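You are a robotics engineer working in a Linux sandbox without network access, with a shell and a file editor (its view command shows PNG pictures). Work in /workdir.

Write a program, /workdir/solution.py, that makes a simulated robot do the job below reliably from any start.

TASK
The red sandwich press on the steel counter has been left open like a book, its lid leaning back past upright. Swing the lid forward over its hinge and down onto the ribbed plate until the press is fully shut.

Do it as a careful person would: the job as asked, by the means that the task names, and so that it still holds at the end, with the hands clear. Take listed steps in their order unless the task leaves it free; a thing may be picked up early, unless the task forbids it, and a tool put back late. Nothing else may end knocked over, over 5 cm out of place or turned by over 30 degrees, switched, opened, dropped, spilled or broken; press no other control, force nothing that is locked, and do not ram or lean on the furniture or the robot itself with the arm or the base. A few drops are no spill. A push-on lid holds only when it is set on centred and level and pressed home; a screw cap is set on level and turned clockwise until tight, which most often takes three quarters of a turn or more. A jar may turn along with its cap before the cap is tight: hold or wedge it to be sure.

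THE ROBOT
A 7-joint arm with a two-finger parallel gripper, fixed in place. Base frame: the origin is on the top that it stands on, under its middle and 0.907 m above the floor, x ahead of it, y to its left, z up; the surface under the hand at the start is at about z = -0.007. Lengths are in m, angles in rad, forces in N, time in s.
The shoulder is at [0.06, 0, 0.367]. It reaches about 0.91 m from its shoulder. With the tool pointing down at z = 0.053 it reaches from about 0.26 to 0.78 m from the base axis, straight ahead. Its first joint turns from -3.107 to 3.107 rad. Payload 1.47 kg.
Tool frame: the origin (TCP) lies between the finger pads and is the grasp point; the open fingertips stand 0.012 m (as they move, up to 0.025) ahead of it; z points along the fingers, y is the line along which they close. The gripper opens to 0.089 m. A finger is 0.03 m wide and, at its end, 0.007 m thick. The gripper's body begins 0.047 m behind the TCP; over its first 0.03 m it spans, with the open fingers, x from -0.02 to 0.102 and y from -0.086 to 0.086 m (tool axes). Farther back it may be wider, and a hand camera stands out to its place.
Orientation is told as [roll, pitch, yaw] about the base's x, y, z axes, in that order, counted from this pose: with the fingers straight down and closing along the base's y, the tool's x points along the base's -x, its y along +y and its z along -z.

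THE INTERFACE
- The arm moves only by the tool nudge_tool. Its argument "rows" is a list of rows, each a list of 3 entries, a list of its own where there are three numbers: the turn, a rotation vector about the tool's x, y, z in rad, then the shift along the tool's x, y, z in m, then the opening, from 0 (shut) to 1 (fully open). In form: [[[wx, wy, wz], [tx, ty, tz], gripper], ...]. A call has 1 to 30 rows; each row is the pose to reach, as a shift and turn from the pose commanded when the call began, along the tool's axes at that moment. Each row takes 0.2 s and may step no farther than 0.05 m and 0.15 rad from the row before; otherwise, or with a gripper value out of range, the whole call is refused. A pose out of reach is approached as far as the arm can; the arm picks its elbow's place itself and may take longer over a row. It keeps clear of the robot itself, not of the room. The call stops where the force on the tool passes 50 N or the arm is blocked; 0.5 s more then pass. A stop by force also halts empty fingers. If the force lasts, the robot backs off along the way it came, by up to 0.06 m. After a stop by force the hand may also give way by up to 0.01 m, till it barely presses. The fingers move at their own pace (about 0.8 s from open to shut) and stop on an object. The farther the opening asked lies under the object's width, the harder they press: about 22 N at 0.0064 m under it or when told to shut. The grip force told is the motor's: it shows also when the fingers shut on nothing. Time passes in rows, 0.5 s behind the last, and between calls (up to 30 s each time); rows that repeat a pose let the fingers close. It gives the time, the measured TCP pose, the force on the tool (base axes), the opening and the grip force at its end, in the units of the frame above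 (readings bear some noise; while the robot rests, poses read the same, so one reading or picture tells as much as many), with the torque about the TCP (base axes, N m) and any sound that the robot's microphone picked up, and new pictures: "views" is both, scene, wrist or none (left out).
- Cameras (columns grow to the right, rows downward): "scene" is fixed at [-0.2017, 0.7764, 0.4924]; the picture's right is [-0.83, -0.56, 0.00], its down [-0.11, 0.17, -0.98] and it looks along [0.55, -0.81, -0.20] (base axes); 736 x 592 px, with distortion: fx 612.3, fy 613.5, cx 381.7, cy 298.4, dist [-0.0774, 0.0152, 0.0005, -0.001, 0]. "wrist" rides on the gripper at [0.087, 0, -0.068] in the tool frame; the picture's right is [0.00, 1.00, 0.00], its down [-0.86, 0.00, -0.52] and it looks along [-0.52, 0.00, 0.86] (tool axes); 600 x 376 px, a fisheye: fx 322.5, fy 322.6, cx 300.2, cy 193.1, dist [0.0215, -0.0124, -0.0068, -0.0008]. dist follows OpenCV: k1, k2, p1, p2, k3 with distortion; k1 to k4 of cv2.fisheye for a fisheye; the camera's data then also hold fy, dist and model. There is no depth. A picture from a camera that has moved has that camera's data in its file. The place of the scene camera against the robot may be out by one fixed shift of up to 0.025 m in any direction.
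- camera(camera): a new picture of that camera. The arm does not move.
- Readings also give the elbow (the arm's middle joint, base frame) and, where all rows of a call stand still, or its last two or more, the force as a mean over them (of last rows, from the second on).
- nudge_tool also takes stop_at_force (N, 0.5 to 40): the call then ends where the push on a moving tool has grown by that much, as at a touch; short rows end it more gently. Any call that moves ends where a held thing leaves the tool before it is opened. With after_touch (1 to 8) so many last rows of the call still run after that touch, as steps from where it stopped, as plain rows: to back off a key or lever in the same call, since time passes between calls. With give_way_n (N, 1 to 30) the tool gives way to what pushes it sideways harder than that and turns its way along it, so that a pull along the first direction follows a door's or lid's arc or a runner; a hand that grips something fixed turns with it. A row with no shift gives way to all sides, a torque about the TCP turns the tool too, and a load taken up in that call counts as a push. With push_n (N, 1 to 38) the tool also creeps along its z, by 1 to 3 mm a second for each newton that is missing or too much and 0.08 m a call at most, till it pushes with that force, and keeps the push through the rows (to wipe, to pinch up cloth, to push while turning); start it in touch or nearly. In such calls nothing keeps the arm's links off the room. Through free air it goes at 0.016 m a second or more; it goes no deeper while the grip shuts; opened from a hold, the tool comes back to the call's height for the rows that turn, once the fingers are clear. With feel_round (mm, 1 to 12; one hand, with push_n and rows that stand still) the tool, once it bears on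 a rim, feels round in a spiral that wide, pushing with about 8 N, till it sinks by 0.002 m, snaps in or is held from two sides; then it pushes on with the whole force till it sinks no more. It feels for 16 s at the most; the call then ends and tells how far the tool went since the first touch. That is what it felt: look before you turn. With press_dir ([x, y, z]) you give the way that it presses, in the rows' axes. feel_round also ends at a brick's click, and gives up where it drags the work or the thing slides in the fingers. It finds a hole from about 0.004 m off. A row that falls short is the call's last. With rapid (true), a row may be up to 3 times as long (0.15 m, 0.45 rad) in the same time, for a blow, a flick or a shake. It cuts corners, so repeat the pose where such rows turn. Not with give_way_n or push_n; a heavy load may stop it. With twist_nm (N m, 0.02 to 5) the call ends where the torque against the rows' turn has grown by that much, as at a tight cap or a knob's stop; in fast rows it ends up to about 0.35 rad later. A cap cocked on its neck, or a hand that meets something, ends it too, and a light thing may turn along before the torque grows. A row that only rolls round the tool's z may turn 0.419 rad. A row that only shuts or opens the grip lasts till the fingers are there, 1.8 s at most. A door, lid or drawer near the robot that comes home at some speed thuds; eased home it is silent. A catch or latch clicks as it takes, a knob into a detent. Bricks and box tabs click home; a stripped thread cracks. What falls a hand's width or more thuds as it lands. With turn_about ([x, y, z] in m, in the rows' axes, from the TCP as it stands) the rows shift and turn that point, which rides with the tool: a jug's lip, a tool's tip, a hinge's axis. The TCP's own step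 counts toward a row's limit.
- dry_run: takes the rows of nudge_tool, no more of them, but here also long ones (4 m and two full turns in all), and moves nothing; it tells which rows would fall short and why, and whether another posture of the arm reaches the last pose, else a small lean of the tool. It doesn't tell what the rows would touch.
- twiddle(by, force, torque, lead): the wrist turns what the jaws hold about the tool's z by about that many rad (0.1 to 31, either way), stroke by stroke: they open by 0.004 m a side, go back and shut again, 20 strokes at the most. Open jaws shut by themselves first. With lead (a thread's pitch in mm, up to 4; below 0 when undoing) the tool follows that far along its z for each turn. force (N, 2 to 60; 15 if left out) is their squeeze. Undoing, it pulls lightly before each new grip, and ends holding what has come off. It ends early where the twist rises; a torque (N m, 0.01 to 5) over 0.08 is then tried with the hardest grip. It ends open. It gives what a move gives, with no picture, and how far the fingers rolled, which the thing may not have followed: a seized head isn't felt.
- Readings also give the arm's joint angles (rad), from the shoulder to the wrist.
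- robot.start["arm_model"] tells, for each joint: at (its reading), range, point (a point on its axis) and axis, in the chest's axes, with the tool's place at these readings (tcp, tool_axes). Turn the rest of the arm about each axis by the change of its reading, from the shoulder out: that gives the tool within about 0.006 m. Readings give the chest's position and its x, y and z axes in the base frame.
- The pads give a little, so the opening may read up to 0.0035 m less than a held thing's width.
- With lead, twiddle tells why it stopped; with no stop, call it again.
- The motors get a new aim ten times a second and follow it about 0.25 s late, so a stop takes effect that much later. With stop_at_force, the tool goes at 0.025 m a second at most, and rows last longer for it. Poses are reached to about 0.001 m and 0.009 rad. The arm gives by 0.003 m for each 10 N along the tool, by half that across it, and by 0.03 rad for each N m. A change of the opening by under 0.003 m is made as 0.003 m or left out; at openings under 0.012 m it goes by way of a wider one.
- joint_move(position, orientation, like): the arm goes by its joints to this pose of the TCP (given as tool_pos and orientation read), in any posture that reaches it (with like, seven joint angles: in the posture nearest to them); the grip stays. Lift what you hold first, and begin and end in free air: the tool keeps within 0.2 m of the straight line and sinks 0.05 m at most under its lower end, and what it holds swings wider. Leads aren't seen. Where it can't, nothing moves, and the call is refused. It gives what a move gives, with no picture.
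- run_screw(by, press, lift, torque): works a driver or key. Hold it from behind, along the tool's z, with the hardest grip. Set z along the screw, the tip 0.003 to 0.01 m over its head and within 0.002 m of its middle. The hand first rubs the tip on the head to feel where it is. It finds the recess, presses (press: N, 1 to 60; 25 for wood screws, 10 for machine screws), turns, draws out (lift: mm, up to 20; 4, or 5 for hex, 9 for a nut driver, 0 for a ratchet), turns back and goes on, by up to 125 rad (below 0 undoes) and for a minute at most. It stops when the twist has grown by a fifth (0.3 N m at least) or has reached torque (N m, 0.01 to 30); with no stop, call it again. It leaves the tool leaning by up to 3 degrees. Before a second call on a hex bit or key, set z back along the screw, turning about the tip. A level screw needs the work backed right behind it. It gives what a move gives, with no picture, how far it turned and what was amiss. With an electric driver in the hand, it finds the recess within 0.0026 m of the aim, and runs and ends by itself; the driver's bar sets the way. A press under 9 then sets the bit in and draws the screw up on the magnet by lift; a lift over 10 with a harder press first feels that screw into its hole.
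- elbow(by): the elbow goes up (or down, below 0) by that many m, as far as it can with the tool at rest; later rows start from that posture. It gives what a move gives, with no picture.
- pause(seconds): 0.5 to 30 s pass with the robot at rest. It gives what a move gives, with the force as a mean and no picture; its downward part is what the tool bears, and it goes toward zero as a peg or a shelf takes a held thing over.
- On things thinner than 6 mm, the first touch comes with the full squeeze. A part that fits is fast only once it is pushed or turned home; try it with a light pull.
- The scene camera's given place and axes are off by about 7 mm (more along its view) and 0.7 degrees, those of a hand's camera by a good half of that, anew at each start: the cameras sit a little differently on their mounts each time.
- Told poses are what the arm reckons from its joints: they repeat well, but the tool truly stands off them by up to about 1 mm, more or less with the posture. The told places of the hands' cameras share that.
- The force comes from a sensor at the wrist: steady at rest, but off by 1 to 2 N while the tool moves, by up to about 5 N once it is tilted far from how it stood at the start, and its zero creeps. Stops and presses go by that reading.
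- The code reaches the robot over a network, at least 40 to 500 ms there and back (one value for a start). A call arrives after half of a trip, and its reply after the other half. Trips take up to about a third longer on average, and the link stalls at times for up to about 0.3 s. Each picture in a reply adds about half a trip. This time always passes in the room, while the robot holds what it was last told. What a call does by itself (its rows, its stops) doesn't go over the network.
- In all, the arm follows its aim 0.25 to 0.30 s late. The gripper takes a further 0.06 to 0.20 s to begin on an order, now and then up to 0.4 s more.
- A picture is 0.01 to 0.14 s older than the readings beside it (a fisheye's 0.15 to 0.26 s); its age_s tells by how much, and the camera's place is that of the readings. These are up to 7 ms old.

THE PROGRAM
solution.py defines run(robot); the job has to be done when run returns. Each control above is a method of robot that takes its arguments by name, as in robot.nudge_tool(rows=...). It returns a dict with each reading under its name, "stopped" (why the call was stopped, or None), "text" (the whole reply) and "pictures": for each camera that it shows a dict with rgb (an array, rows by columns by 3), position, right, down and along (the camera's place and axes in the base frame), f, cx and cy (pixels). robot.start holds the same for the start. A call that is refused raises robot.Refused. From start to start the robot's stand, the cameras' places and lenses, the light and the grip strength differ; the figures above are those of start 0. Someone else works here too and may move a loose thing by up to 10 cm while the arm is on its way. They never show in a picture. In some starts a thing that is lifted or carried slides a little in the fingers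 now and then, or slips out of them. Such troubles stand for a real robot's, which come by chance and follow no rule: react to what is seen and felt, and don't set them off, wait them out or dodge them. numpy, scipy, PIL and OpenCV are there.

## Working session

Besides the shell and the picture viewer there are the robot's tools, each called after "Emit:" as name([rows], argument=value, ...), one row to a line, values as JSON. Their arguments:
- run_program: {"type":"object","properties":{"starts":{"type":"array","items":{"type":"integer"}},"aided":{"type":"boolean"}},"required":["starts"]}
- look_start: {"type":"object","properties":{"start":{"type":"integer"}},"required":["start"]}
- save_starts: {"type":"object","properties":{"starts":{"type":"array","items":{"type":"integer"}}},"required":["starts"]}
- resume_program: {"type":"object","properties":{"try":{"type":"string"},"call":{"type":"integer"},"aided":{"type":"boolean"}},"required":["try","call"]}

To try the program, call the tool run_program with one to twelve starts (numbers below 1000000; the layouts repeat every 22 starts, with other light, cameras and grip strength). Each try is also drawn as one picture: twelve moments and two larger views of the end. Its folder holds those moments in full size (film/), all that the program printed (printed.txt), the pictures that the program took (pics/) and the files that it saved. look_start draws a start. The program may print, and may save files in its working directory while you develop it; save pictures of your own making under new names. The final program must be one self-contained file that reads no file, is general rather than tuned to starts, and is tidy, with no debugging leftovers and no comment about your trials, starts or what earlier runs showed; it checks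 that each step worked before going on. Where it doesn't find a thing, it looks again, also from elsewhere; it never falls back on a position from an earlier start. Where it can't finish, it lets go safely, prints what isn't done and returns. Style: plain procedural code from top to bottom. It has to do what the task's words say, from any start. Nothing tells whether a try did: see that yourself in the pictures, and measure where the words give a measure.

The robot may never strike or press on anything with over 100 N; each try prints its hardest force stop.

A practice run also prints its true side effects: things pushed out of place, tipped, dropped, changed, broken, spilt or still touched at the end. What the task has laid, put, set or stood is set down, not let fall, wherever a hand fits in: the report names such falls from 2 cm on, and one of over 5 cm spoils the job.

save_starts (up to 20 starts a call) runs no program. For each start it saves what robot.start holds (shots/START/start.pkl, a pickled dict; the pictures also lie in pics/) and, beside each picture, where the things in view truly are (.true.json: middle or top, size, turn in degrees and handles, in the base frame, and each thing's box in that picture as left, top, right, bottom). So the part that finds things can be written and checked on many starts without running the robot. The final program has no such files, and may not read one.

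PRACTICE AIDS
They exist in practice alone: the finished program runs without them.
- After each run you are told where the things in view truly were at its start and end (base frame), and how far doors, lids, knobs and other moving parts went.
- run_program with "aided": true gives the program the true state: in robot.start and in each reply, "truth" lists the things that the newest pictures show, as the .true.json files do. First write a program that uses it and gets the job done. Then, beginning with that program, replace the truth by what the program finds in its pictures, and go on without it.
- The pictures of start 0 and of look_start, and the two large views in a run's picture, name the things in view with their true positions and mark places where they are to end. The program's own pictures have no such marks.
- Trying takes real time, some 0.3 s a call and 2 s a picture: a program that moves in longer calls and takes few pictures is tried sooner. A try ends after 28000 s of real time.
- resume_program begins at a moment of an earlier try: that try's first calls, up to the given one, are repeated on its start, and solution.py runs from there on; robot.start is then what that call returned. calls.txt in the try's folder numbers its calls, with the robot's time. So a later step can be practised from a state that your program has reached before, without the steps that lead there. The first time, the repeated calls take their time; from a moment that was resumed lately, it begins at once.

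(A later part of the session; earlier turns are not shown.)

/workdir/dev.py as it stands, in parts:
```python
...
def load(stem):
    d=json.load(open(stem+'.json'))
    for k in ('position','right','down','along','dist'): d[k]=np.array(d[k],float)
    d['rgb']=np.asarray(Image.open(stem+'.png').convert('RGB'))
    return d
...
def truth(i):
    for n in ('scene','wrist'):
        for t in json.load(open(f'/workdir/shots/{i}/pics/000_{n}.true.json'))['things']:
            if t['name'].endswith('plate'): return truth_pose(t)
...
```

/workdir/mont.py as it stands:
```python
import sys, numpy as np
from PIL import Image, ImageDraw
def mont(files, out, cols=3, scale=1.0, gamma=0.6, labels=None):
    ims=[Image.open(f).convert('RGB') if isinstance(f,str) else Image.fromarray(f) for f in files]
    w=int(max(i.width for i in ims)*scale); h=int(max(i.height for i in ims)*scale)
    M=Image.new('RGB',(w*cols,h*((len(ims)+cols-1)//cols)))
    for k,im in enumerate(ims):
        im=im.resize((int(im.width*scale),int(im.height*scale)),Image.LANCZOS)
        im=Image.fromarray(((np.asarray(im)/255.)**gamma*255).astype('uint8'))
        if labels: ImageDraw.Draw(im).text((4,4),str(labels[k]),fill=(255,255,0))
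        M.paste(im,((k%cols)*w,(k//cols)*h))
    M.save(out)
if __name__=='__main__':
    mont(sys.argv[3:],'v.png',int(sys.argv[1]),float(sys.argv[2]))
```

```bash
cd /workdir && cat > solution.py <<'EOF'
"""Shut the red sandwich press: find it, take its handle and swing the lid down.

A press pose is [x, y, z, yaw, lid angle]: the middle of the hinge and the heading of its axis.
The press's own axes are: along the hinge, towards its front, up.
"""
import itertools

import cv2
import numpy as np
from scipy.spatial.transform import Rotation

UP = np.array([0.0, 0.0, 1.0])
TOOL_DOWN = np.diag([-1.0, 1.0, -1.0])
FULL_OPENING = 0.089
SHOULDER_X = 0.06

# The shut press as rounded boxes about its hinge: low corner, high corner, edge radius.
BASE = ((-0.148, 0.024, -0.058), (0.148, 0.249, -0.025), 0.015)
RIBBED_PLATE = ((-0.137, 0.034, -0.028), (0.137, 0.237, -0.016), 0.003)
LID_PLATE = ((-0.137, 0.034, -0.008), (0.137, 0.237, 0.006), 0.003)
LID = ((-0.148, 0.024, 0.003), (0.148, 0.249, 0.044), 0.016)
HANDLE = (((-0.111, 0.238, 0.003), (-0.089, 0.305, 0.025), 0.011),
          ((0.089, 0.238, 0.003), (0.111, 0.305, 0.025), 0.011),
          ((-0.104, 0.290, 0.003), (0.104, 0.312, 0.025), 0.011))
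BAR_MIDDLE = np.array([0.0, 0.301, 0.014])
BAR_WIDTH = 0.022
HINGE_HEIGHT = 0.07

POSE_STEP = np.array([0.001, 0.001, 0.001, 0.005, 0.004])
GOOD_MATCH = 0.5
SHUT_WITHIN = np.radians(3)
LOOK_HEIGHT = 0.45
STAND_OFF = 0.07
ATTEMPTS = 5


# Seeing

def rounded_box(low, high, radius):
    """Points whose convex hull is the box."""
    low, high = np.array(low), np.array(high)
    corner = np.array([v for v in itertools.product(range(5), repeat=3) if sum(v) == 4], float)
    corner /= np.linalg.norm(corner, axis=1, keepdims=True)
    signs = np.array(list(itertools.product((-1, 1), repeat=3)))
    reach = (high - low) / 2 + radius * (corner - 1)
    return ((low + high) / 2 + signs[:, None] * reach).reshape(-1, 3)


HULLS = {box: rounded_box(*box) for box in (BASE, RIBBED_PLATE, LID_PLATE, LID, *HANDLE)}


def turn(axis, angle):
    return Rotation.from_euler(axis, angle).as_matrix()


def press_axes(press):
    """The axes of the base and of the lid."""
    base = turn("z", press[3])
    return base, base @ turn("x", press[4])


def bar_place(press):
    return press[:3] + press_axes(press)[1] @ BAR_MIDDLE


def red_view(picture):
    """An undistorted map of how red the picture is, with its pinhole camera."""
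    rgb = cv2.GaussianBlur(np.asarray(picture["rgb"], np.float32), (0, 0), 0.7)
    red = np.clip(2 * (rgb[..., 0] - rgb[..., 1]) / (rgb[..., 0] + rgb[..., 1] + 8), 0, 1)
    lens = np.array([[picture["f"], 0, picture["cx"]],
                     [0, picture.get("fy", picture["f"]), picture["cy"]], [0, 0, 1]])
    distortion = np.array(picture.get("dist", np.zeros(5)), float)
    size, pinhole, mapper = red.shape[::-1], lens, cv2.initUndistortRectifyMap
    if picture.get("model") == "fisheye":
        size, pinhole = (640, 448), np.array([[290.0, 0, 320], [0, 290, 224], [0, 0, 1]])
        mapper = cv2.fisheye.initUndistortRectifyMap
    maps = mapper(lens, distortion, np.eye(3), pinhole, size, cv2.CV_32FC1)
    return {"red": cv2.remap(red, *maps, cv2.INTER_LINEAR),
            "seen": cv2.remap(np.ones_like(red), *maps, cv2.INTER_LINEAR),
            "camera": pinhole @ np.array([picture["right"], picture["down"], picture["along"]]),
            "eye": np.array(picture["position"], float)}


def project(view, points):
    rays = (points - view["eye"]) @ view["camera"].T
    return rays[..., :2] / np.maximum(rays[..., 2:], 0.02)


def draw_press(view, press):
    """The red map that a press at this pose would give; parts are painted from far to near."""
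    base_axes, lid_axes = press_axes(press)
    eye = (view["eye"] - press[:3]) @ lid_axes
    lid = (LID_PLATE, LID) if eye[2] > LID[0][2] else (LID, LID_PLATE)
    lid = lid + HANDLE if eye[1] > LID[1][1] else HANDLE + lid
    height, width = view["red"].shape
    canvas = np.zeros((3 * height, 3 * width), np.uint8)
    for axes, boxes in ((base_axes, (BASE, RIBBED_PLATE)), (lid_axes, lid)):
        for box in boxes:
            pixels = 3 * project(view, press[:3] + HULLS[box] @ axes.T) + 1
            outline = cv2.convexHull((16 * pixels).astype(np.int32))
            cv2.fillConvexPoly(canvas, outline, 255 * (box in (BASE, LID)), cv2.LINE_8, 4)
    return cv2.resize(canvas, (width, height), interpolation=cv2.INTER_AREA) * view["seen"] / 255


def contrast(image, shrink):
    """The image's local contrast, free of glare and colour cast."""
    image = cv2.resize(image, None, fx=1 / shrink, fy=1 / shrink, interpolation=cv2.INTER_AREA)
    return (cv2.GaussianBlur(image, (0, 0), 1.0) - cv2.blur(image, (13, 13))).ravel()


def match(view, press, shrink):
    """The correlation of the drawn press with the picture; faint likenesses count for less."""
    drawn = contrast(draw_press(view, press), shrink)
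    seen = contrast(view["red"], shrink) * (np.abs(drawn) > 1e-3)
    return drawn @ seen / np.sqrt((drawn @ drawn + 0.3) * (seen @ seen + 0.02 * drawn @ drawn) + 1e-9)


def fit_press(views, press, shrinks):
    """Refine a pose by Gauss-Newton steps, coarse to fine. Gives the pose and its mean match."""
    press = np.array(press, float)
    for shrink in shrinks:
        steps = POSE_STEP * shrink
        targets = [contrast(view["red"], shrink) for view in views]
        for _ in range(8):
            normal, pull = np.zeros((5, 5)), np.zeros(5)
            for view, seen in zip(views, targets):
                drawn = contrast(draw_press(view, press), shrink)
                power = drawn @ drawn + 1e-9
                gain = max(drawn @ seen / power, 0.05)
                slopes = gain / 2 * np.array([
                    contrast(draw_press(view, press + step) - draw_press(view, press - step), shrink)
                    for step in np.diag(steps)])
                slopes -= np.outer(slopes @ drawn, drawn) / power
                normal += slopes @ slopes.T
                pull += slopes @ (seen - gain * drawn)
            change = np.linalg.solve(normal + (1e-3 * np.trace(normal) + 1e-9) * np.eye(5), pull)
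            press += steps * change / max(1, np.abs(change).max() / 3)
            if np.abs(change).max() < 0.15:
                break
    return press, np.mean([match(view, press, shrinks[-1]) for view in views])


def rim_points(box, margin):
    """Points round a shell at half its height, the margin outside it."""
    low, high = np.array(box[0]), np.array(box[1])
    ring = [(u, v, 0) for u, v in itertools.product(np.linspace(-1, 1, 4), repeat=2)
            if max(abs(u), abs(v)) == 1]
    return (low + high) / 2 + np.array(ring) * ((high - low) / 2 + margin)


def likely_poses(views, count=6):
    """Poses within the arm's reach that have red on the shells' rims and none around them."""
    places = np.array([(x, y, HINGE_HEIGHT) for x in np.arange(0, 0.85, 0.02)
                       for y in np.arange(-0.8, 0.8, 0.02) if 0.2 < np.hypot(x, y) < 0.85])
    maps = [np.pad(cv2.GaussianBlur(cv2.dilate(view["red"], np.ones((11, 11))), (0, 0), 4), 1)
            for view in views]
    ranked = []
    for yaw, angle in itertools.product(np.radians(np.arange(-180, 180, 10)), np.radians([100, 70, 0])):
        base_axes, lid_axes = press_axes([0, 0, 0, yaw, angle])
        score = np.zeros(len(places))
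        for margin, weight in ((-0.004, 1), (0.05, -1)):
            rim = np.vstack([rim_points(BASE, margin) @ base_axes.T, rim_points(LID, margin) @ lid_axes.T])
            for view, red in zip(views, maps):
                pixels = project(view, places[:, None] + rim) + 1.5
                pixels = np.clip(pixels, 0, np.array(red.shape[::-1]) - 1).astype(int)
                score += weight * red[pixels[..., 1], pixels[..., 0]].mean(axis=1)
        ranked.append((score.max(), [*places[score.argmax()], yaw, angle]))
    return [pose for _, pose in sorted(ranked, reverse=True)[:count]]


def believable(press, score):
    return (score > GOOD_MATCH and abs(press[2] - HINGE_HEIGHT) < 0.06
            and np.radians(-8) < press[4] < np.radians(125))


def search_press(pictures):
    """A rough pose from all pictures together, else from one alone, else None."""
    views = [red_view(picture) for picture in pictures.values()]
    for chosen in [views] + [[view] for view in views]:
        fits = [fit_press(chosen, pose, (8,)) for pose in likely_poses(chosen)]
        press = max(fits, key=lambda fit: fit[1])[0]
        if any(believable(*fit_press([view], press, (8, 4, 2))) for view in chosen):
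            return press
    return None


def apart(press, other):
    """How far two poses differ at the hinge or at the handle."""
    return max(np.linalg.norm(press[:3] - other[:3]), np.linalg.norm(bar_place(press) - bar_place(other)))
EOF
cat > t3.py <<'EOF'
import os; os.environ['OMP_NUM_THREADS']='1'; os.environ['OPENBLAS_NUM_THREADS']='1'
import dev, time, glob, pickle, numpy as np, cv2
from solution import *
from multiprocessing import Pool
cv2.setNumThreads(1)
def err(p,t):
    if p is None: return 'None'
    B=press_axes(t)[0]
    return '[%4.0f %4.0f %4.0f |%5.1f %5.1f]'%(*((p[:3]-t[:3])@B*1000),*np.degrees(p[3:]-t[3:]))
def one(i):
    d=pickle.load(open(f'shots/{i}/start.pkl','rb')); t=dev.truth(i); t0=time.time()
    p=search_press(d['pictures']); dt=time.time()-t0
    s=f'{i:3d} {err(p,t)} {dt:.1f}s '
    for n in ('scene','wrist'):
        v=[red_view(d['pictures'][n])]
        fits=[fit_press(v,q,(8,)) for q in likely_poses(v)]
        q,sc=fit_press(v,max(fits,key=lambda f:f[1])[0],(8,4,2))
        s+=f' {n} {err(q,t)} {sc:.2f}'
    return s
if __name__=='__main__':
    import sys
    for s in Pool(2).imap(one,eval(sys.argv[1])): print(s,flush=True)
EOF
python3 t3.py "range(20)"
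cat > t4.py <<'EOF'
from t3 import *
def two(s):
    fs=sorted(glob.glob(f'runs/003_start{s}/pics/*_wrist.png')); t=dev.truth(s)
    V=[red_view(dev.load(f[:-4])) for f in fs]; rng=np.random.default_rng(s); out=f'{s:3d}'
    for ks in ([2],[3],[2,3],[4],[5]):
        tt=t.copy()
        if ks==[5]: tt[4]=0
        p,sc=fit_press([V[k] for k in ks],tt+rng.normal(size=5)*[.012,.012,.008,.04,.04]*(0.3 if ks==[4] else 1),(8,4,2,1))
        out+=f' {err(p,tt)} {sc:.2f}'
    return out
if __name__=='__main__':
    for s in Pool(2).imap(two,(0,1,9,12,13,14,16,18,19)): print(s)
EOF
time python3 t4.py
```

```text
  0 [ -25   -0   -5 |  0.2   1.1] 3.2s  scene [ -28    0   -3 |  0.2  -2.3] 0.86 wrist [  -3   -3    4 | -0.8  -0.4] 0.78
  1 [  25   -7   -4 | -0.7  -0.1] 2.8s  scene [  27  -11   -4 | -0.1   2.9] 0.90 wrist [   3   21   -8 |-180.1 -38.7] 0.37
  2 [ -19   -1    7 | -1.0  -3.5] 3.0s  scene [ -24   -4    8 | -0.7  -3.1] 0.85 wrist [  -4    1    3 | -0.7  -1.1] 0.76
  3 [ -11    1    5 | -0.1  -0.3] 2.8s  scene [ -17  -13   -6 | -0.4   6.3] 0.87 wrist [  -4    3    0 | -0.3   0.6] 0.77
  4 [  -4  -13    7 |  0.8  -4.3] 2.9s  scene [  -9  -25    0 |  0.3  -1.4] 0.86 wrist [   1   -7   -0 |  0.4  -0.8] 0.84
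  5 [ -14   -7   23 | -0.6 -10.2] 3.1s  scene [ -22  -24    9 | -0.3  -0.7] 0.88 wrist [   1    3   -8 | -0.1   0.3] 0.85
  6 [  -6    9  -14 | -0.7   5.7] 3.3s  scene [  -6   17   -4 | -0.7  -0.3] 0.87 wrist [   5   -6   -7 | -0.2  -0.6] 0.78
  7 [  24   -9   -6 | -0.1  -1.1] 2.9s  scene [  27  -10   -4 | -0.6  -2.6] 0.83 wrist [  -1    3   -1 |  0.2   0.3] 0.76
  8 [ -22   -7    5 | -0.1  -3.2] 2.9s  scene [ -27   -6    7 | -0.3  -2.2] 0.87 wrist [   1    2    4 | -0.6  -0.3] 0.82
  9 [   9    3   14 | -1.0  -6.6] 3.1s  scene [  10  -17    6 |  0.4  -2.2] 0.87 wrist [  -7   -3  -17 | -1.3  11.4] 0.60
 10 [  16   11  -16 |  0.2   6.3] 3.3s  scene [  21   18   -9 |  0.7  -2.8] 0.87 wrist [  -0    4    3 |  0.0   0.1] 0.88
 11 [  -8   12   -4 |  0.8   1.7] 3.0s  scene [ -21   16    1 | -0.1  -1.7] 0.89 wrist [  -5    3   10 |  0.5  -0.1] 0.78
 12 [  -2    4   -8 | -0.9   6.2] 3.0s  scene [   1    7   -2 | -0.3  -1.2] 0.88 wrist [  -6    2    2 | -0.6  -1.2] 0.77
 13 [  -8   -2   31 | -0.7 -12.8] 3.1s  scene [  -5  -24   17 | -0.4  -2.7] 0.87 wrist [  -2   -6    0 |  0.3  -0.7] 0.80
 14 [ -14   -6   15 | -0.7  -3.9] 3.0s  scene [ -15  -18   11 | -0.2  -1.9] 0.86 wrist [   0    0    3 | -0.7  -0.1] 0.80
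 15 [  -2   -4   -6 | -0.3   3.2] 3.0s  scene [  -1  -10   -8 | -0.4  -1.9] 0.89 wrist [  -7    2   12 | -0.1  -0.9] 0.85
 16 [ -13   -6   31 | -3.5 -11.7] 3.0s  scene [  -1  -21   21 | -1.5  -1.2] 0.88 wrist [  39  102 -316 |-181.0  10.5] 0.86
 17 [ -13   -4    5 | -0.3  -5.1] 2.9s  scene [ -16    4   12 |  0.4  -3.0] 0.81 wrist [ -10  -10   -8 | -0.8   0.7] 0.79
 18 [   9  -13   11 | -2.2  -3.7] 2.8s  scene [  15  -42   -1 | -1.7  -5.1] 0.84 wrist [  -3   -2   10 | -0.6  -1.1] 0.82
 19 [  11    9    6 | -2.2  -4.0] 3.2s  scene [  15   -1    2 | -0.3  -1.2] 0.81 wrist [-231  136  228 |-179.6  23.2] 0.44
  0 [  -3   -1   -2 | -0.5   0.5] 0.65 [   2    1   -5 | -0.5   0.8] 0.64 [  -1   -0   -1 | -0.1   0.2] 0.58 [  43   24   46 | 24.0 -15.6] 0.18 [  -2    2   -4 | -0.6   1.7] 0.74
  1 [   3   -1    2 | -0.6   0.1] 0.73 [  -1   -4   -1 | -0.4   0.4] 0.73 [   0   -3   -1 | -0.9   0.6] 0.62 [  15   -9   36 |  0.7  -1.9] 0.69 [  -1    1    3 |  0.6   0.7] 0.81
  9 [   0    3   -2 |  0.1   0.1] 0.70 [   6   -1   -0 | -0.2   0.4] 0.76 [   6    0   -4 | -0.1   1.2] 0.49 [  11   -1   14 |  0.1  -0.3] 0.72 [   3    1    0 | -0.2   0.5] 0.83
 12 [  -4    3    2 | -1.2  -0.4] 0.79 [   6   -1    1 | -0.2  -0.3] 0.78 [   6    0   -2 | -0.2   0.3] 0.51 [  19  -11   28 | -0.2  -2.3] 0.72 [   2   -0    6 | -0.9   1.0] 0.88
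 13 [  -4   -4   -2 |  0.1  -0.3] 0.80 [  -1   -0   -2 |  0.0   0.5] 0.75 [  -3   -2    0 |  0.3  -0.2] 0.68 [   7   -1   19 |  0.1  -0.3] 0.72 [  -2    1   -2 |  0.0   0.7] 0.81
 14 [   3   -2   -1 | -0.8   0.3] 0.75 [   2   -6   -3 | -1.2   0.1] 0.74 [   3   -5   -4 | -1.1   0.7] 0.65 [  11   -6    7 |  0.1  -0.9] 0.69 [   2    1    1 | -0.3   0.2] 0.82
 16 [   4   -3   -2 | -0.8  -0.3] 0.72 [  -1   -5   -7 |  0.2  -0.1] 0.74 [   1   -4   -4 | -0.2  -0.3] 0.58 [   9   -9   17 |  0.2  -1.4] 0.76 [  -2   -4    1 |  0.1  -1.5] 0.80
 18 [  -2   -3    5 | -0.7  -0.5] 0.69 [  -3   -2   -0 | -0.5   0.1] 0.73 [  -3   -3    5 | -0.6  -0.5] 0.68 [   5   -1    3 |  0.3  -0.0] 0.78 [  -7   -1    2 | -0.2   1.0] 0.85
 19 [   2   -2   -2 | -0.6   1.0] 0.57 [   3   -1   -5 |  0.2   0.7] 0.67 [   2   -2   -1 | -0.0   0.2] 0.60 [ -31   -8  100 | 10.2  -8.6] 0.12 [   2   -1    3 |  0.6   0.2] 0.75
real	0m11.166s
user	0m19.907s
sys	0m0.315s
```

```bash
cd /workdir && python3 - <<'EOF'
s=open('solution.py').read()
i=s.index('def likely_poses')
s=s[:i]+'''def likely_poses(views, last, count=6):
    """Poses within the arm's reach that have red on the shells' rims and none around them.

    A shut press looks alike from front and back, so low lids are sought only near a known heading.
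    """
    yaws, angles = np.radians(np.arange(-180, 180, 10)), np.radians([100, 70])
    if last is not None:
        yaws, angles = last[3] + np.radians(np.arange(-40, 41, 10)), np.radians([100, 70, 35, 0])
    places = np.array([(x, y, HINGE_HEIGHT) for x in np.arange(0, 0.85, 0.02)
                       for y in np.arange(-0.8, 0.8, 0.02) if 0.2 < np.hypot(x, y) < 0.85])
    maps = [np.pad(cv2.GaussianBlur(cv2.dilate(view["red"], np.ones((11, 11))), (0, 0), 4), 1)
            for view in views]
    ranked = []
    for yaw, angle in itertools.product(yaws, angles):
        base_axes, lid_axes = press_axes([0, 0, 0, yaw, angle])
        score = np.zeros(len(places))
        for margin, weight in ((-0.004, 1), (0.05, -1)):
            rim = np.vstack([rim_points(BASE, margin) @ base_axes.T, rim_points(LID, margin) @ lid_axes.T])
            for view, red in zip(views, maps):
                pixels = project(view, places[:, None] + rim) + 1.5
                pixels = np.clip(pixels, 0, np.array(red.shape[::-1]) - 1).astype(int)
                score += weight * red[pixels[..., 1], pixels[..., 0]].mean(axis=1)
        ranked.append((score.max(), [*places[score.argmax()], yaw, angle]))
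    poses = [pose for _, pose in sorted(ranked, reverse=True)[:count]]
    return poses if last is None else poses + [with_angle(last, angle) for angle in angles]


def believable(press, score):
    return (score > GOOD_MATCH and abs(press[2] - HINGE_HEIGHT) < 0.06
            and np.radians(-8) < press[4] < np.radians(125))


def search_press(pictures, last):
    """A rough pose from all pictures together, else from one alone, else None."""
    views = [red_view(picture) for picture in pictures.values()]
    for chosen in [views] + [[view] for view in views]:
        fits = [fit_press(chosen, pose, (8,)) for pose in likely_poses(chosen, last)]
        press = max(fits, key=lambda fit: fit[1])[0]
        if any(believable(*fit_press([view], press, (8, 4, 2))) for view in chosen):
            return press
    return None


def press_in(picture, guess):
    """The exact pose near the guess that one picture shows, or None."""
    view = red_view(picture)
    fits = [fit_press([view], guess, shrinks) for shrinks in ((8, 4, 2, 1), (16, 8, 4, 2, 1))]
    press, score = max(fits, key=lambda fit: fit[1])
    return press if believable(press, score) else None


def apart(press, other):
    """How far two poses differ at the hinge or at the handle."""
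    return max(np.linalg.norm(press[:3] - other[:3]), np.linalg.norm(bar_place(press) - bar_place(other)))


def has_moved(before, after, press):
    """Whether two pictures of the fixed camera show the press in different places."""
    old = press_in(before, press)
    if old is None:
        return False
    new = press_in(after, old)
    print("DBG moved", None if new is None else apart(old, new))
    return new is None or apart(old, new) > 0.012


def looks_shut(pictures, press):
    """Whether the cameras that make out the press all see its lid down."""
    poses = [press_in(picture, with_angle(press, 0.0)) for picture in pictures.values()]
    angles = [pose[4] for pose in poses if pose is not None]
    print("DBG shut", np.degrees(angles).round(1))
    return bool(angles) and max(angles) < SHUT_WITHIN


# Moving

def tool_pose(reading):
    axes = Rotation.from_euler("xyz", reading["orientation"]).as_matrix() @ TOOL_DOWN
    return np.array(reading["tool_pos"], float), axes


def move(robot, reading, poses, width, **options):
    """Go through (place, axes) poses on straight lines; ends early where the robot stops."""
    path = [tool_pose(reading)]
    for place, axes in poses:
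        from_place, from_axes = path[-1]
        spin = Rotation.from_matrix(from_axes.T @ axes).as_rotvec()
        count = int(max(np.linalg.norm(place - from_place) / 0.03, np.linalg.norm(spin) / 0.12)) + 1
        for part in np.arange(1, count + 1) / count:
            path.append((from_place + part * (place - from_place),
                         from_axes @ Rotation.from_rotvec(part * spin).as_matrix()))
    for first in range(1, len(path), 30):
        here, held = path[first - 1]
        rows = [[Rotation.from_matrix(held.T @ axes).as_rotvec().tolist(),
                 (held.T @ (place - here)).tolist(), float(width / FULL_OPENING)]
                for place, axes in path[first:first + 30]]
        reading = robot.nudge_tool(rows=rows, **options)
        if reading["stopped"]:
            break
    return reading


def reached(reading, pose):
    return not reading["stopped"] and np.linalg.norm(tool_pose(reading)[0] - pose[0]) < 0.005


def set_fingers(robot, width):
    return robot.nudge_tool(rows=[[[0, 0, 0], [0, 0, 0], float(width / FULL_OPENING)]] * 2)


def hover(robot, place, yaw):
    """Point the hand down over a place, with the elbow up and the wrist unwound."""
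    bearing = float(np.arctan2(place[1], place[0] - SHOULDER_X))
    roll = float((bearing - yaw) % (2 * np.pi) - np.pi)
    return robot.joint_move(position=[float(value) for value in place], orientation=[0.0, 0.0, float(yaw)],
                            like=[bearing, -0.3, 0.0, 1.7, 0.0, 1.7, roll])


def look(robot):
    """Both pictures, taken with the arm at rest and the fingers open."""
    return robot.nudge_tool(rows=[[[0, 0, 0], [0, 0, 0], 1.0]], views="both")


def outer_side(press):
    """Which end of the hinge points away from the robot; the hand camera rides on that side."""
    return 1 if press_axes(press)[0][:, 0] @ press[:3] > 0 else -1


def view_pose(press, along, forward, swivel):
    """A pose above the lid's sweep; without swivel the hand camera faces the press's front."""
    side = outer_side(press)
    place = press[:3] + press_axes(press)[0] @ [side * along, forward, LOOK_HEIGHT]
    return place, turn("z", press[3] - np.pi / 2 - side * np.radians(swivel)) @ TOOL_DOWN


def grip_pose(press, angle, back=0.0):
    """The fingers astride the bar at a lid angle. The hand tips half as far as the lid does."""
    side = outer_side(press)
    tip = max(np.radians(50) - angle / 2, 0.0)
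    axes = press_axes(press)[0] @ turn("x", -tip) @ np.diag([side, -side, -1.0])
    return bar_place(with_angle(press, angle)) - back * axes[:, 2], axes


def hand_angle(reading, press):
    """The lid angle at which the bar lies between the fingers."""
    place = (tool_pose(reading)[0] - press[:3]) @ press_axes(press)[0]
    return np.arctan2(place[2], place[1]) - np.arctan2(BAR_MIDDLE[2], BAR_MIDDLE[1])


def swing(robot, reading, press, angle, step, force):
    """Lead the bar along its arc to a lid angle, stopping at that much resistance."""
    start = hand_angle(reading, press)
    angles = np.linspace(start, angle, int(abs(angle - start) / step) + 2)[1:]
    return move(robot, reading, [grip_pose(press, a) for a in angles], LOOSE_HOLD, stop_at_force=force)


# The steps of the job

def find_press(robot, reading, last):
    """A rough pose of the press; where the pictures don't show it, look from other places."""
    press = search_press(reading["pictures"], last)
    for bearing in (0.0, 0.7, -0.7):
        if press is not None:
            break
        hover(robot, [0.36 * np.cos(bearing), 0.36 * np.sin(bearing), 0.58], bearing - np.pi / 2)
        press = search_press(look(robot)["pictures"], last)
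    return press


def measure_press(robot, rough):
    """Look from close by until two views agree. Gives the reading and their mean pose, or None."""
    reading = hover(robot, view_pose(rough, *VIEWS[0])[0], rough[3] - np.pi / 2)
    last = None
    for view in VIEWS:
        if reading["stopped"]:
            break
        move(robot, reading, [view_pose(rough, *view)], FULL_OPENING)
        reading = look(robot)
        press = press_in(reading["pictures"]["wrist"], rough)
        print("DBG view", None if press is None else press.round(4).tolist())
        if press is None:
            continue
        if last is not None and apart(press, last) < 0.02:
            return reading, (press + last) / 2
        rough = last = press
    return look(robot), None


def feel_for_bar(robot):
    """Squeeze to learn whether the bar is in the fingers, then ease off so that it can turn there."""
    width = set_fingers(robot, 0.0)["gripper_width"]
    print("DBG width", width)
    return set_fingers(robot, LOOSE_HOLD), abs(width - BAR_WIDTH) < 0.005


def take_handle(robot, reading, press):
    """Close the fingers round the bar. Gives the reading and whether they hold it."""
    before = reading["pictures"]["scene"]
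    # Aim a little off the nearer end stop, so that closing never presses the lid against it.
    if press[4] > np.pi / 4:
        angle, width = press[4] - np.radians(1.5), 0.07
    else:
        angle, width = max(press[4], 0.0) + np.radians(1.0), 0.052
    outside, astride = grip_pose(press, angle, STAND_OFF), grip_pose(press, angle)
    above = np.array([*outside[0][:2], press[2] + LOOK_HEIGHT - 0.04]), grip_pose(press, np.pi / 2)[1]
    reading = move(robot, reading, [above, outside], width)
    if not reached(reading, outside):
        return reading, False
    reading = move(robot, reading, [astride], width, stop_at_force=6, views="scene")
    if not reached(reading, astride) or has_moved(before, reading["pictures"]["scene"], press):
        return reading, False
    return feel_for_bar(robot)


def lower_lid(robot, reading, press):
    """Swing the lid down and ease it onto the plate. Gives the reading and whether it bore there."""
    start = hand_angle(reading, press)
    reading = swing(robot, reading, press, np.radians(4), np.radians(3.5), 20)
    print("DBG swing", np.degrees(hand_angle(reading, press)).round(1), reading["wrist_force"], reading["gripper_width"], reading["stopped"])
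    if not reading["stopped"]:
        reading = swing(robot, reading, press, np.radians(-5), np.radians(0.35), 12)
        print("DBG home", np.degrees(hand_angle(reading, press)).round(1), reading["wrist_force"], reading["elbow"], (reading["stopped"] or "")[:40], [l for l in reading["text"].split("\\n") if "sound" in l or "hear" in l])
        if "force" in (reading["stopped"] or "") and abs(hand_angle(reading, press)) < SHUT_WITHIN:
            return reading, True
    # A lid let go of part way would slam, so it is led back to where it rested.
    reading, held = feel_for_bar(robot)
    if held and hand_angle(reading, press) > SHUT_WITHIN:
        reading = swing(robot, reading, press, start, np.radians(3.5), 20)
    return reading, False


def let_go(robot, reading, press):
    """Open, draw the fingers straight off the bar, rise clear and look."""
    width = min(max(reading["gripper_width"], RELEASE_WIDTH), FULL_OPENING)
    reading = set_fingers(robot, width)
    place, axes = tool_pose(reading)
    clear = place - STAND_OFF * axes[:, 2], axes
    reading = move(robot, reading, [clear], width, stop_at_force=10)
    if reached(reading, clear):
        above = np.array([*clear[0][:2], press[2] + LOOK_HEIGHT - 0.04]), grip_pose(press, np.pi / 2)[1]
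        move(robot, reading, [above, view_pose(press, *VIEWS[2])], width)
    return look(robot)


def shut_press(robot):
    """Gives None when the press is shut and the hand is clear, else what went wrong."""
    reading, last, trouble = robot.start, None, None
    for _ in range(ATTEMPTS):
        rough = find_press(robot, reading, last)
        if rough is None:
            return "the press was not found"
        reading, press = measure_press(robot, rough)
        if press is None:
            trouble = "the press could not be measured"
            continue
        last, home = press, False
        reading, held = take_handle(robot, reading, press)
        if held:
            reading, home = lower_lid(robot, reading, press)
        reading = let_go(robot, reading, press)
        if reading["tool_pos"][2] < press[2] + LOOK_HEIGHT - 0.05:
            return "the hand could not get clear of the press"
        if home and looks_shut(reading["pictures"], press):
            return None
        trouble = "the lid did not come fully down" if held else "the handle could not be taken"
    return trouble


def run(robot):
    try:
        trouble = shut_press(robot)
    except robot.Refused as refusal:
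        set_fingers(robot, RELEASE_WIDTH)
        trouble = f"the robot refused a move ({refusal})"
    print(f"Shutting the press is not done: {trouble}." if trouble else "The press is shut.")
'''
s=s.replace('''def bar_place(press):''','''def with_angle(press, angle):
    return np.array([*press[:4], angle])


def bar_place(press):''')
s=s.replace('''STAND_OFF = 0.07
''','''# Close views: along the hinge and forward of it in m, swivel of the hand in degrees.
VIEWS = ((0.0, 0.175, 0), (0.06, 0.05, 90), (0.04, 0.15, 45), (-0.03, 0.16, -20), (0.06, 0.09, 80))
STAND_OFF = 0.07
LOOSE_HOLD = 0.027
RELEASE_WIDTH = 0.042
''').replace("GOOD_MATCH = 0.5","GOOD_MATCH = 0.45")
open('solution.py','w').write(s)
EOF
python3 -c "import solution"
```

```text
(no output)
```

Emit:
run_program(starts=[3,7,16,18])

```text
start 3: the program ran to its end; ended at 67 s after 15 calls; force stops 0; side effects: none; picture: runs/004_start3/film.png
truly, at the start (base frame, m): sandwich press plate middle [0.509, 0.036, 0.198], turned to 100.0 degrees (shut 0.0, open 100.0)
truly, at the end (base frame, m): sandwich press plate middle [0.386, 0.176, 0.085], turned to -0.0 degrees (shut 0.0, open 100.0)
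truly, parts that move: sandwich press plate turns from 0 (shut) to 100 (open) degrees: 100 at the start, -0 to 100 on the way, -0 at the end; sandwich press switch turns from -7 (shut) to 7 (open) degrees: -7 at the start, -7 to -7 on the way, -7 at the end
DBG view [0.4762, 0.072, 0.0608, 0.7195, 1.7462]
DBG view [0.4814, 0.0727, 0.0599, 0.7172, 1.7489]
DBG moved 0.0026962826273894077
DBG width 0.0216
DBG swing 3.7 [-1.8, 0.8, -4.3] 0.0276 None
DBG home 0.0 [1.8, -1.7, 3.1] [0.1972, 0.177, 0.563] stopped in row 15: the force on the tool []
DBG shut [-0.1  0.3]
The press is shut.

start 7: the program ran to its end; ended at 90 s after 27 calls; force stops 0; side effects: none; picture: runs/004_start7/film.png
truly, at the start (base frame, m): sandwich press plate middle [0.561, 0.136, 0.205], turned to 100.0 degrees (shut 0.0, open 100.0)
truly, at the end (base frame, m): sandwich press plate middle [0.429, 0.268, 0.092], turned to -0.0 degrees (shut 0.0, open 100.0)
truly, parts that move: sandwich press plate turns from 0 (shut) to 100 (open) degrees: 100 at the start, -0 to 100 on the way, -0 at the end; sandwich press switch turns from -7 (shut) to 7 (open) degrees: -7 at the start, -7 to -7 on the way, -7 at the end
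DBG view [0.5307, 0.1729, 0.0526, 0.7874, 1.8412]
DBG view [0.531, 0.1693, 0.0627, 0.782, 1.7663]
DBG view [0.5303, 0.1739, 0.0325, 0.7828, 1.984]
DBG view [0.5269, 0.1693, 0.0659, 0.7842, 1.762]
DBG view [0.5245, 0.1753, 0.033, 0.7767, 1.9075]
DBG view [0.5281, 0.1702, 0.0653, 0.7829, 1.7683]
DBG view [0.5314, 0.1698, 0.0605, 0.7838, 1.7694]
DBG moved 0.0006678523410991467
DBG width 0.0212
DBG swing 3.9 [-2.3, 3.7, -5.4] 0.0275 None
DBG home 0.4 [1.0, -0.1, 0.6] [0.145, 0.226, 0.5409] stopped in row 16: the force on the tool []
DBG shut [0.1 0.3]
The press is shut.

start 16: the program ran to its end; ended at 60 s after 15 calls; force stops 0; side effects: none; picture: runs/004_start16/film.png
truly, at the start (base frame, m): sandwich press plate middle [0.583, 0.074, 0.201], turned to 100.0 degrees (shut 0.0, open 100.0)
truly, at the end (base frame, m): sandwich press plate middle [0.462, 0.216, 0.088], turned to -0.0 degrees (shut 0.0, open 100.0)
truly, parts that move: sandwich press plate turns from 0 (shut) to 100 (open) degrees: 100 at the start, -0 to 100 on the way, -0 at the end; sandwich press switch turns from -7 (shut) to 7 (open) degrees: -7 at the start, -7 to -7 on the way, -7 at the end
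DBG view [0.5597, 0.1103, 0.064, 0.7004, 1.7435]
DBG view [0.5571, 0.1036, 0.0621, 0.7115, 1.7416]
DBG moved 0.002092152922498293
DBG width 0.0216
DBG swing 3.5 [-1.7, 1.7, -4.2] 0.0281 None
DBG home -1.1 [0.7, -0.4, 3.5] [0.1721, 0.21, 0.545] stopped in row 18: the force on the tool []
DBG shut [-0.3 -3.8]
The press is shut.

start 18: the program ran to its end; ended at 65 s after 15 calls; force stops 0; side effects: none; picture: runs/004_start18/film.png
truly, at the start (base frame, m): sandwich press plate middle [0.535, 0.211, 0.198], turned to 100.0 degrees (shut 0.0, open 100.0)
truly, at the end (base frame, m): sandwich press plate middle [0.389, 0.327, 0.085], turned to -0.0 degrees (shut 0.0, open 100.0)
truly, parts that move: sandwich press plate turns from 0 (shut) to 100 (open) degrees: 100 at the start, -0 to 100 on the way, -0 at the end; sandwich press switch turns from -7 (shut) to 7 (open) degrees: -7 at the start, -7 to -7 on the way, -7 at the end
DBG view [0.5011, 0.2363, 0.0666, 0.8949, 1.7398]
DBG view [0.5002, 0.2358, 0.065, 0.9003, 1.7472]
DBG moved 0.00433305991931811
DBG width 0.0215
DBG swing 4.1 [-1.5, 1.8, -4.3] 0.0285 None
DBG home -2.0 [1.9, -0.7, 2.6] [0.1298, 0.2439, 0.5222] stopped in row 24: the force on the tool []
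DBG shut [-0.8  0.2]
The press is shut.
```

```bash
cd /workdir && cat > ov.py <<'EOF'
import dev, glob, numpy as np, cv2
import solution as S
from mont import mont
def und(pic):
    K=np.array([[pic['f'],0,pic['cx']],[0,pic['fy'],pic['cy']],[0,0,1]])
    if pic['model']=='fisheye': m=cv2.fisheye.initUndistortRectifyMap(K,pic['dist'],np.eye(3),np.array([[290.0,0,320],[0,290,224],[0,0,1]]),(640,448),cv2.CV_32FC1)
    else: m=cv2.initUndistortRectifyMap(K,pic['dist'],np.eye(3),K,(736,592),cv2.CV_32FC1)
    return cv2.remap(pic['rgb'],*m,cv2.INTER_LINEAR)
def ov(pic,p):
    v=S.red_view(pic); im=((und(pic)/255.)**.5*255).astype('uint8')
    r=np.dstack([v['red'],S.draw_press(v,np.array(p))*.5,v['red']*0])
    return [im,(r*255).astype('uint8')]
EOF
python3 -c "
from ov import *
fs=sorted(glob.glob('runs/004_start7/pics/*_wrist.png'))
ps=[[0.5307, 0.1729, 0.0526, 0.7874, 1.8412],[0.531, 0.1693, 0.0627, 0.782, 1.7663],[0.5303, 0.1739, 0.0325, 0.7828, 1.984]]
o=[ov(dev.load(f[:-4]),p) for f,p in zip(fs[1:],ps)]
for f,p in zip(fs[1:],ps):
    v=S.red_view(dev.load(f[:-4])); print(S.match(v,np.array(p),1),S.fit_press([v],dev.truth(7),(2,1)))
mont([x[0] for x in o]+[x[1] for x in o],'v.png',3,1,1)"
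```

```text
0.581532 (array([0.5297342 , 0.17195612, 0.05703524, 0.78689864, 1.81210439]), np.float32(0.5889104))
0.5932691 (array([0.53115119, 0.16817105, 0.06732754, 0.77882619, 1.75317016]), np.float32(0.60287726))
0.62258047 (array([0.52970427, 0.16979541, 0.06675386, 0.77837946, 1.76563748]), np.float32(0.6599585))
```

View /workdir/v.png

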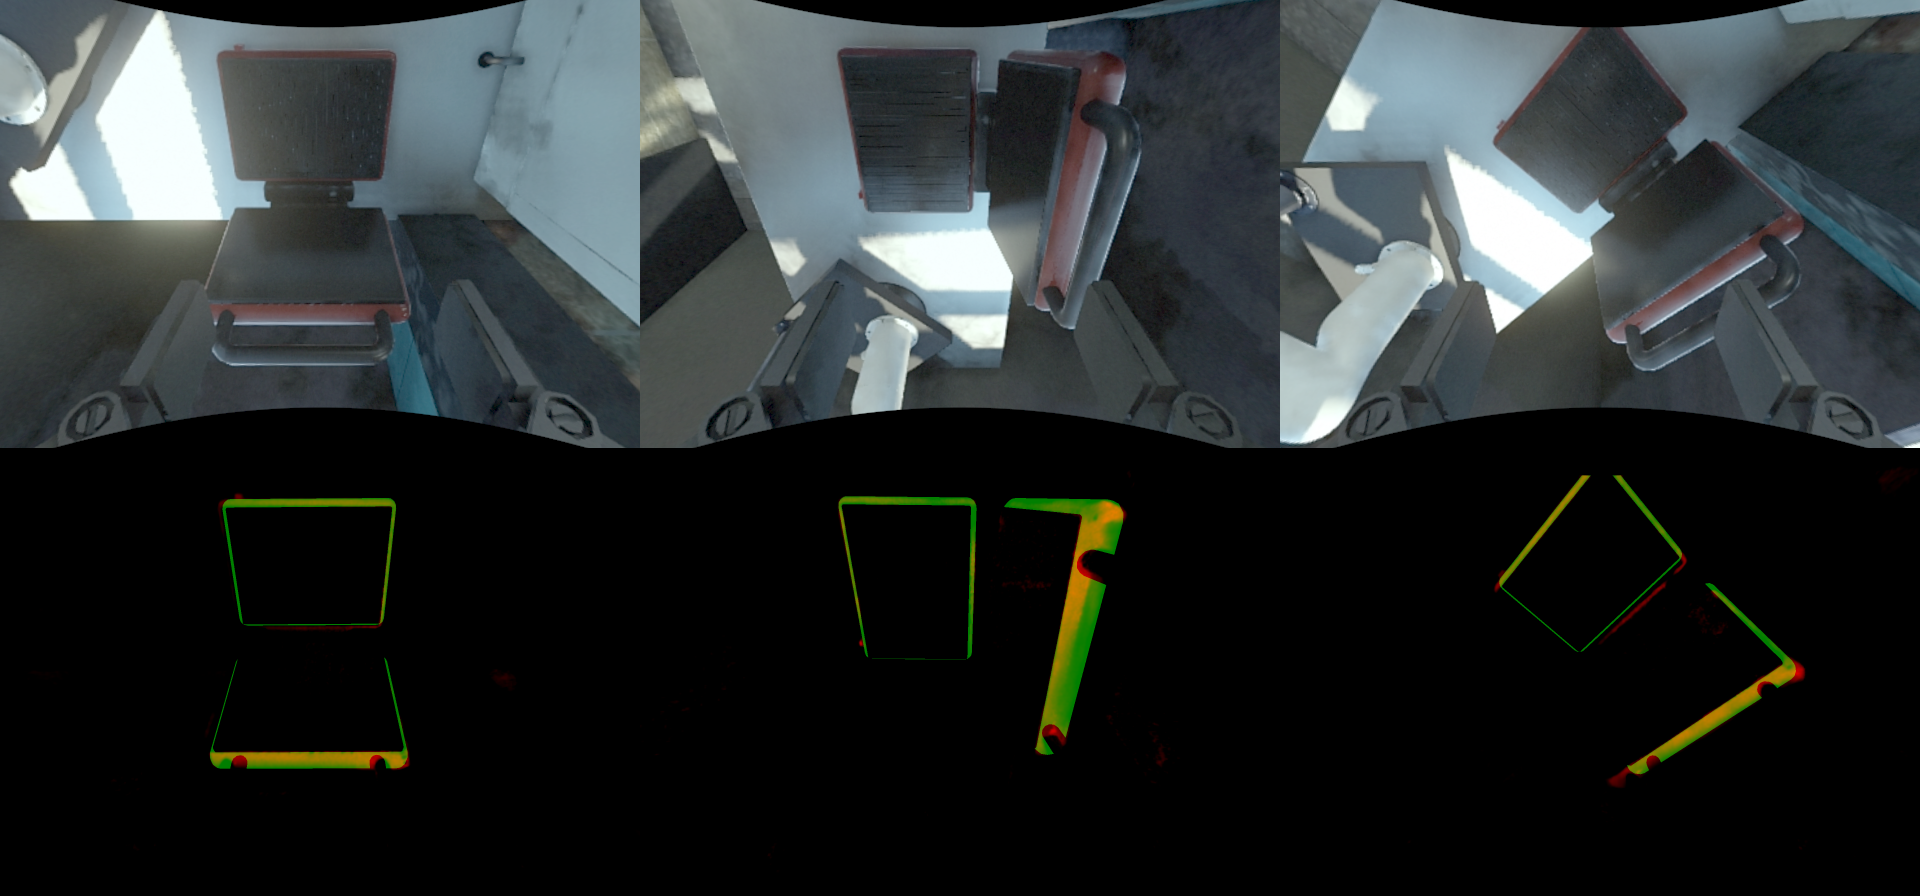

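```bash
cd /workdir && cp solution.py sol_v1.py && python3 - <<'EOF'
s=open('sol_v1.py').read()
s=s[:s.index('def run(robot):')]+'''def run(robot):
    import json
    t = [x for x in robot.start["truth"] if x["name"].endswith("plate")][0]
    json.dump(t, open("truth.json", "w"))
    p = np.array([*t["pivot"], np.arctan2(t["axis"][1], t["axis"][0]), np.radians(t["now"])])
    p[:3] += np.random.default_rng().normal(size=3) * [0.01, 0.01, 0.005]
    r = hover(robot, view_pose(p, *VIEWS[0])[0], p[3] - np.pi / 2)
    for v in (VIEWS[0], (0.02, 0.15, 45), VIEWS[1], (0.07, 0.11, 90)):
        r = move(robot, r, [view_pose(p, *v)] * 3, FULL_OPENING, views="wrist")
'''
open('solution.py','w').write(s)
EOF
```

```text
(no output)
```

Emit:
run_program(starts=[20,21,22,23,24,25,26,27,28,29,30,31], aided=true)

```text
start 20: the program ran to its end; ended at 9 s after 5 calls; force stops 0; side effects: none; picture: runs/005_start20/film.png
truly, at the start (base frame, m): sandwich press plate middle [0.529, 0.119, 0.198], turned to 100.0 degrees (shut 0.0, open 100.0)
truly, at the end (base frame, m): sandwich press plate middle [0.529, 0.119, 0.198], turned to 100.0 degrees (shut 0.0, open 100.0)
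truly, parts that move: sandwich press plate turns from 0 (shut) to 100 (open) degrees: 100 at the start, 100 to 100 on the way, 100 at the end

start 21: the program ran to its end; ended at 12 s after 5 calls; force stops 0; side effects: none; picture: runs/005_start21/film.png
truly, at the start (base frame, m): sandwich press plate middle [0.501, 0.098, 0.204], turned to 100.0 degrees (shut 0.0, open 100.0)
truly, at the end (base frame, m): sandwich press plate middle [0.501, 0.098, 0.204], turned to 100.0 degrees (shut 0.0, open 100.0)
truly, parts that move: sandwich press plate turns from 0 (shut) to 100 (open) degrees: 100 at the start, 100 to 100 on the way, 100 at the end

start 22: the program ran to its end; ended at 11 s after 5 calls; force stops 0; side effects: none; picture: runs/005_start22/film.png
truly, at the start (base frame, m): sandwich press plate middle [0.504, 0.084, 0.202], turned to 100.0 degrees (shut 0.0, open 100.0)
truly, at the end (base frame, m): sandwich press plate middle [0.504, 0.084, 0.202], turned to 100.0 degrees (shut 0.0, open 100.0)
truly, parts that move: sandwich press plate turns from 0 (shut) to 100 (open) degrees: 100 at the start, 100 to 100 on the way, 100 at the end

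start 23: the program ran to its end; ended at 10 s after 5 calls; force stops 0; side effects: none; picture: runs/005_start23/film.png
truly, at the start (base frame, m): sandwich press plate middle [0.537, 0.179, 0.197], turned to 100.0 degrees (shut 0.0, open 100.0)
truly, at the end (base frame, m): sandwich press plate middle [0.537, 0.179, 0.197], turned to 100.0 degrees (shut 0.0, open 100.0)
truly, parts that move: sandwich press plate turns from 0 (shut) to 100 (open) degrees: 100 at the start, 100 to 100 on the way, 100 at the end

start 24: the program ran to its end; ended at 14 s after 5 calls; force stops 0; side effects: none; picture: runs/005_start24/film.png
truly, at the start (base frame, m): sandwich press plate middle [0.501, 0.137, 0.202], turned to 100.0 degrees (shut 0.0, open 100.0)
truly, at the end (base frame, m): sandwich press plate middle [0.501, 0.137, 0.202], turned to 100.0 degrees (shut 0.0, open 100.0)
truly, parts that move: sandwich press plate turns from 0 (shut) to 100 (open) degrees: 100 at the start, 100 to 100 on the way, 100 at the end

start 25: the program ran to its end; ended at 13 s after 5 calls; force stops 0; side effects: none; picture: runs/005_start25/film.png
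truly, at the start (base frame, m): sandwich press plate middle [0.509, 0.036, 0.199], turned to 100.0 degrees (shut 0.0, open 100.0)
truly, at the end (base frame, m): sandwich press plate middle [0.509, 0.036, 0.199], turned to 100.0 degrees (shut 0.0, open 100.0)
truly, parts that move: sandwich press plate turns from 0 (shut) to 100 (open) degrees: 100 at the start, 100 to 100 on the way, 100 at the end

start 26: the program ran to its end; ended at 12 s after 5 calls; force stops 0; side effects: none; picture: runs/005_start26/film.png
truly, at the start (base frame, m): sandwich press plate middle [0.558, 0.149, 0.198], turned to 100.0 degrees (shut 0.0, open 100.0)
truly, at the end (base frame, m): sandwich press plate middle [0.558, 0.149, 0.198], turned to 100.0 degrees (shut 0.0, open 100.0)
truly, parts that move: sandwich press plate turns from 0 (shut) to 100 (open) degrees: 100 at the start, 100 to 100 on the way, 100 at the end

start 27: the program ran to its end; ended at 11 s after 5 calls; force stops 0; side effects: none; picture: runs/005_start27/film.png
truly, at the start (base frame, m): sandwich press plate middle [0.511, 0.119, 0.198], turned to 100.0 degrees (shut 0.0, open 100.0)
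truly, at the end (base frame, m): sandwich press plate middle [0.511, 0.119, 0.198], turned to 100.0 degrees (shut 0.0, open 100.0)
truly, parts that move: sandwich press plate turns from 0 (shut) to 100 (open) degrees: 100 at the start, 100 to 100 on the way, 100 at the end

start 28: the program ran to its end; ended at 10 s after 5 calls; force stops 0; side effects: none; picture: runs/005_start28/film.png
truly, at the start (base frame, m): sandwich press plate middle [0.482, 0.081, 0.201], turned to 100.0 degrees (shut 0.0, open 100.0)
truly, at the end (base frame, m): sandwich press plate middle [0.482, 0.081, 0.201], turned to 100.0 degrees (shut 0.0, open 100.0)
truly, parts that move: sandwich press plate turns from 0 (shut) to 100 (open) degrees: 100 at the start, 100 to 100 on the way, 100 at the end

start 29: the program ran to its end; ended at 10 s after 5 calls; force stops 0; side effects: none; picture: runs/005_start29/film.png
truly, at the start (base frame, m): sandwich press plate middle [0.561, 0.136, 0.205], turned to 100.0 degrees (shut 0.0, open 100.0)
truly, at the end (base frame, m): sandwich press plate middle [0.561, 0.136, 0.205], turned to 100.0 degrees (shut 0.0, open 100.0)
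truly, parts that move: sandwich press plate turns from 0 (shut) to 100 (open) degrees: 100 at the start, 100 to 100 on the way, 100 at the end

start 30: the program ran to its end; ended at 12 s after 5 calls; force stops 0; side effects: none; picture: runs/005_start30/film.png
truly, at the start (base frame, m): sandwich press plate middle [0.53, 0.092, 0.196], turned to 100.0 degrees (shut 0.0, open 100.0)
truly, at the end (base frame, m): sandwich press plate middle [0.53, 0.092, 0.196], turned to 100.0 degrees (shut 0.0, open 100.0)
truly, parts that move: sandwich press plate turns from 0 (shut) to 100 (open) degrees: 100 at the start, 100 to 100 on the way, 100 at the end

start 31: the program ran to its end; ended at 10 s after 5 calls; force stops 0; side effects: none; picture: runs/005_start31/film.png
truly, at the start (base frame, m): sandwich press plate middle [0.513, 0.097, 0.205], turned to 100.0 degrees (shut 0.0, open 100.0)
truly, at the end (base frame, m): sandwich press plate middle [0.513, 0.097, 0.205], turned to 100.0 degrees (shut 0.0, open 100.0)
truly, parts that move: sandwich press plate turns from 0 (shut) to 100 (open) degrees: 100 at the start, 100 to 100 on the way, 100 at the end
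```

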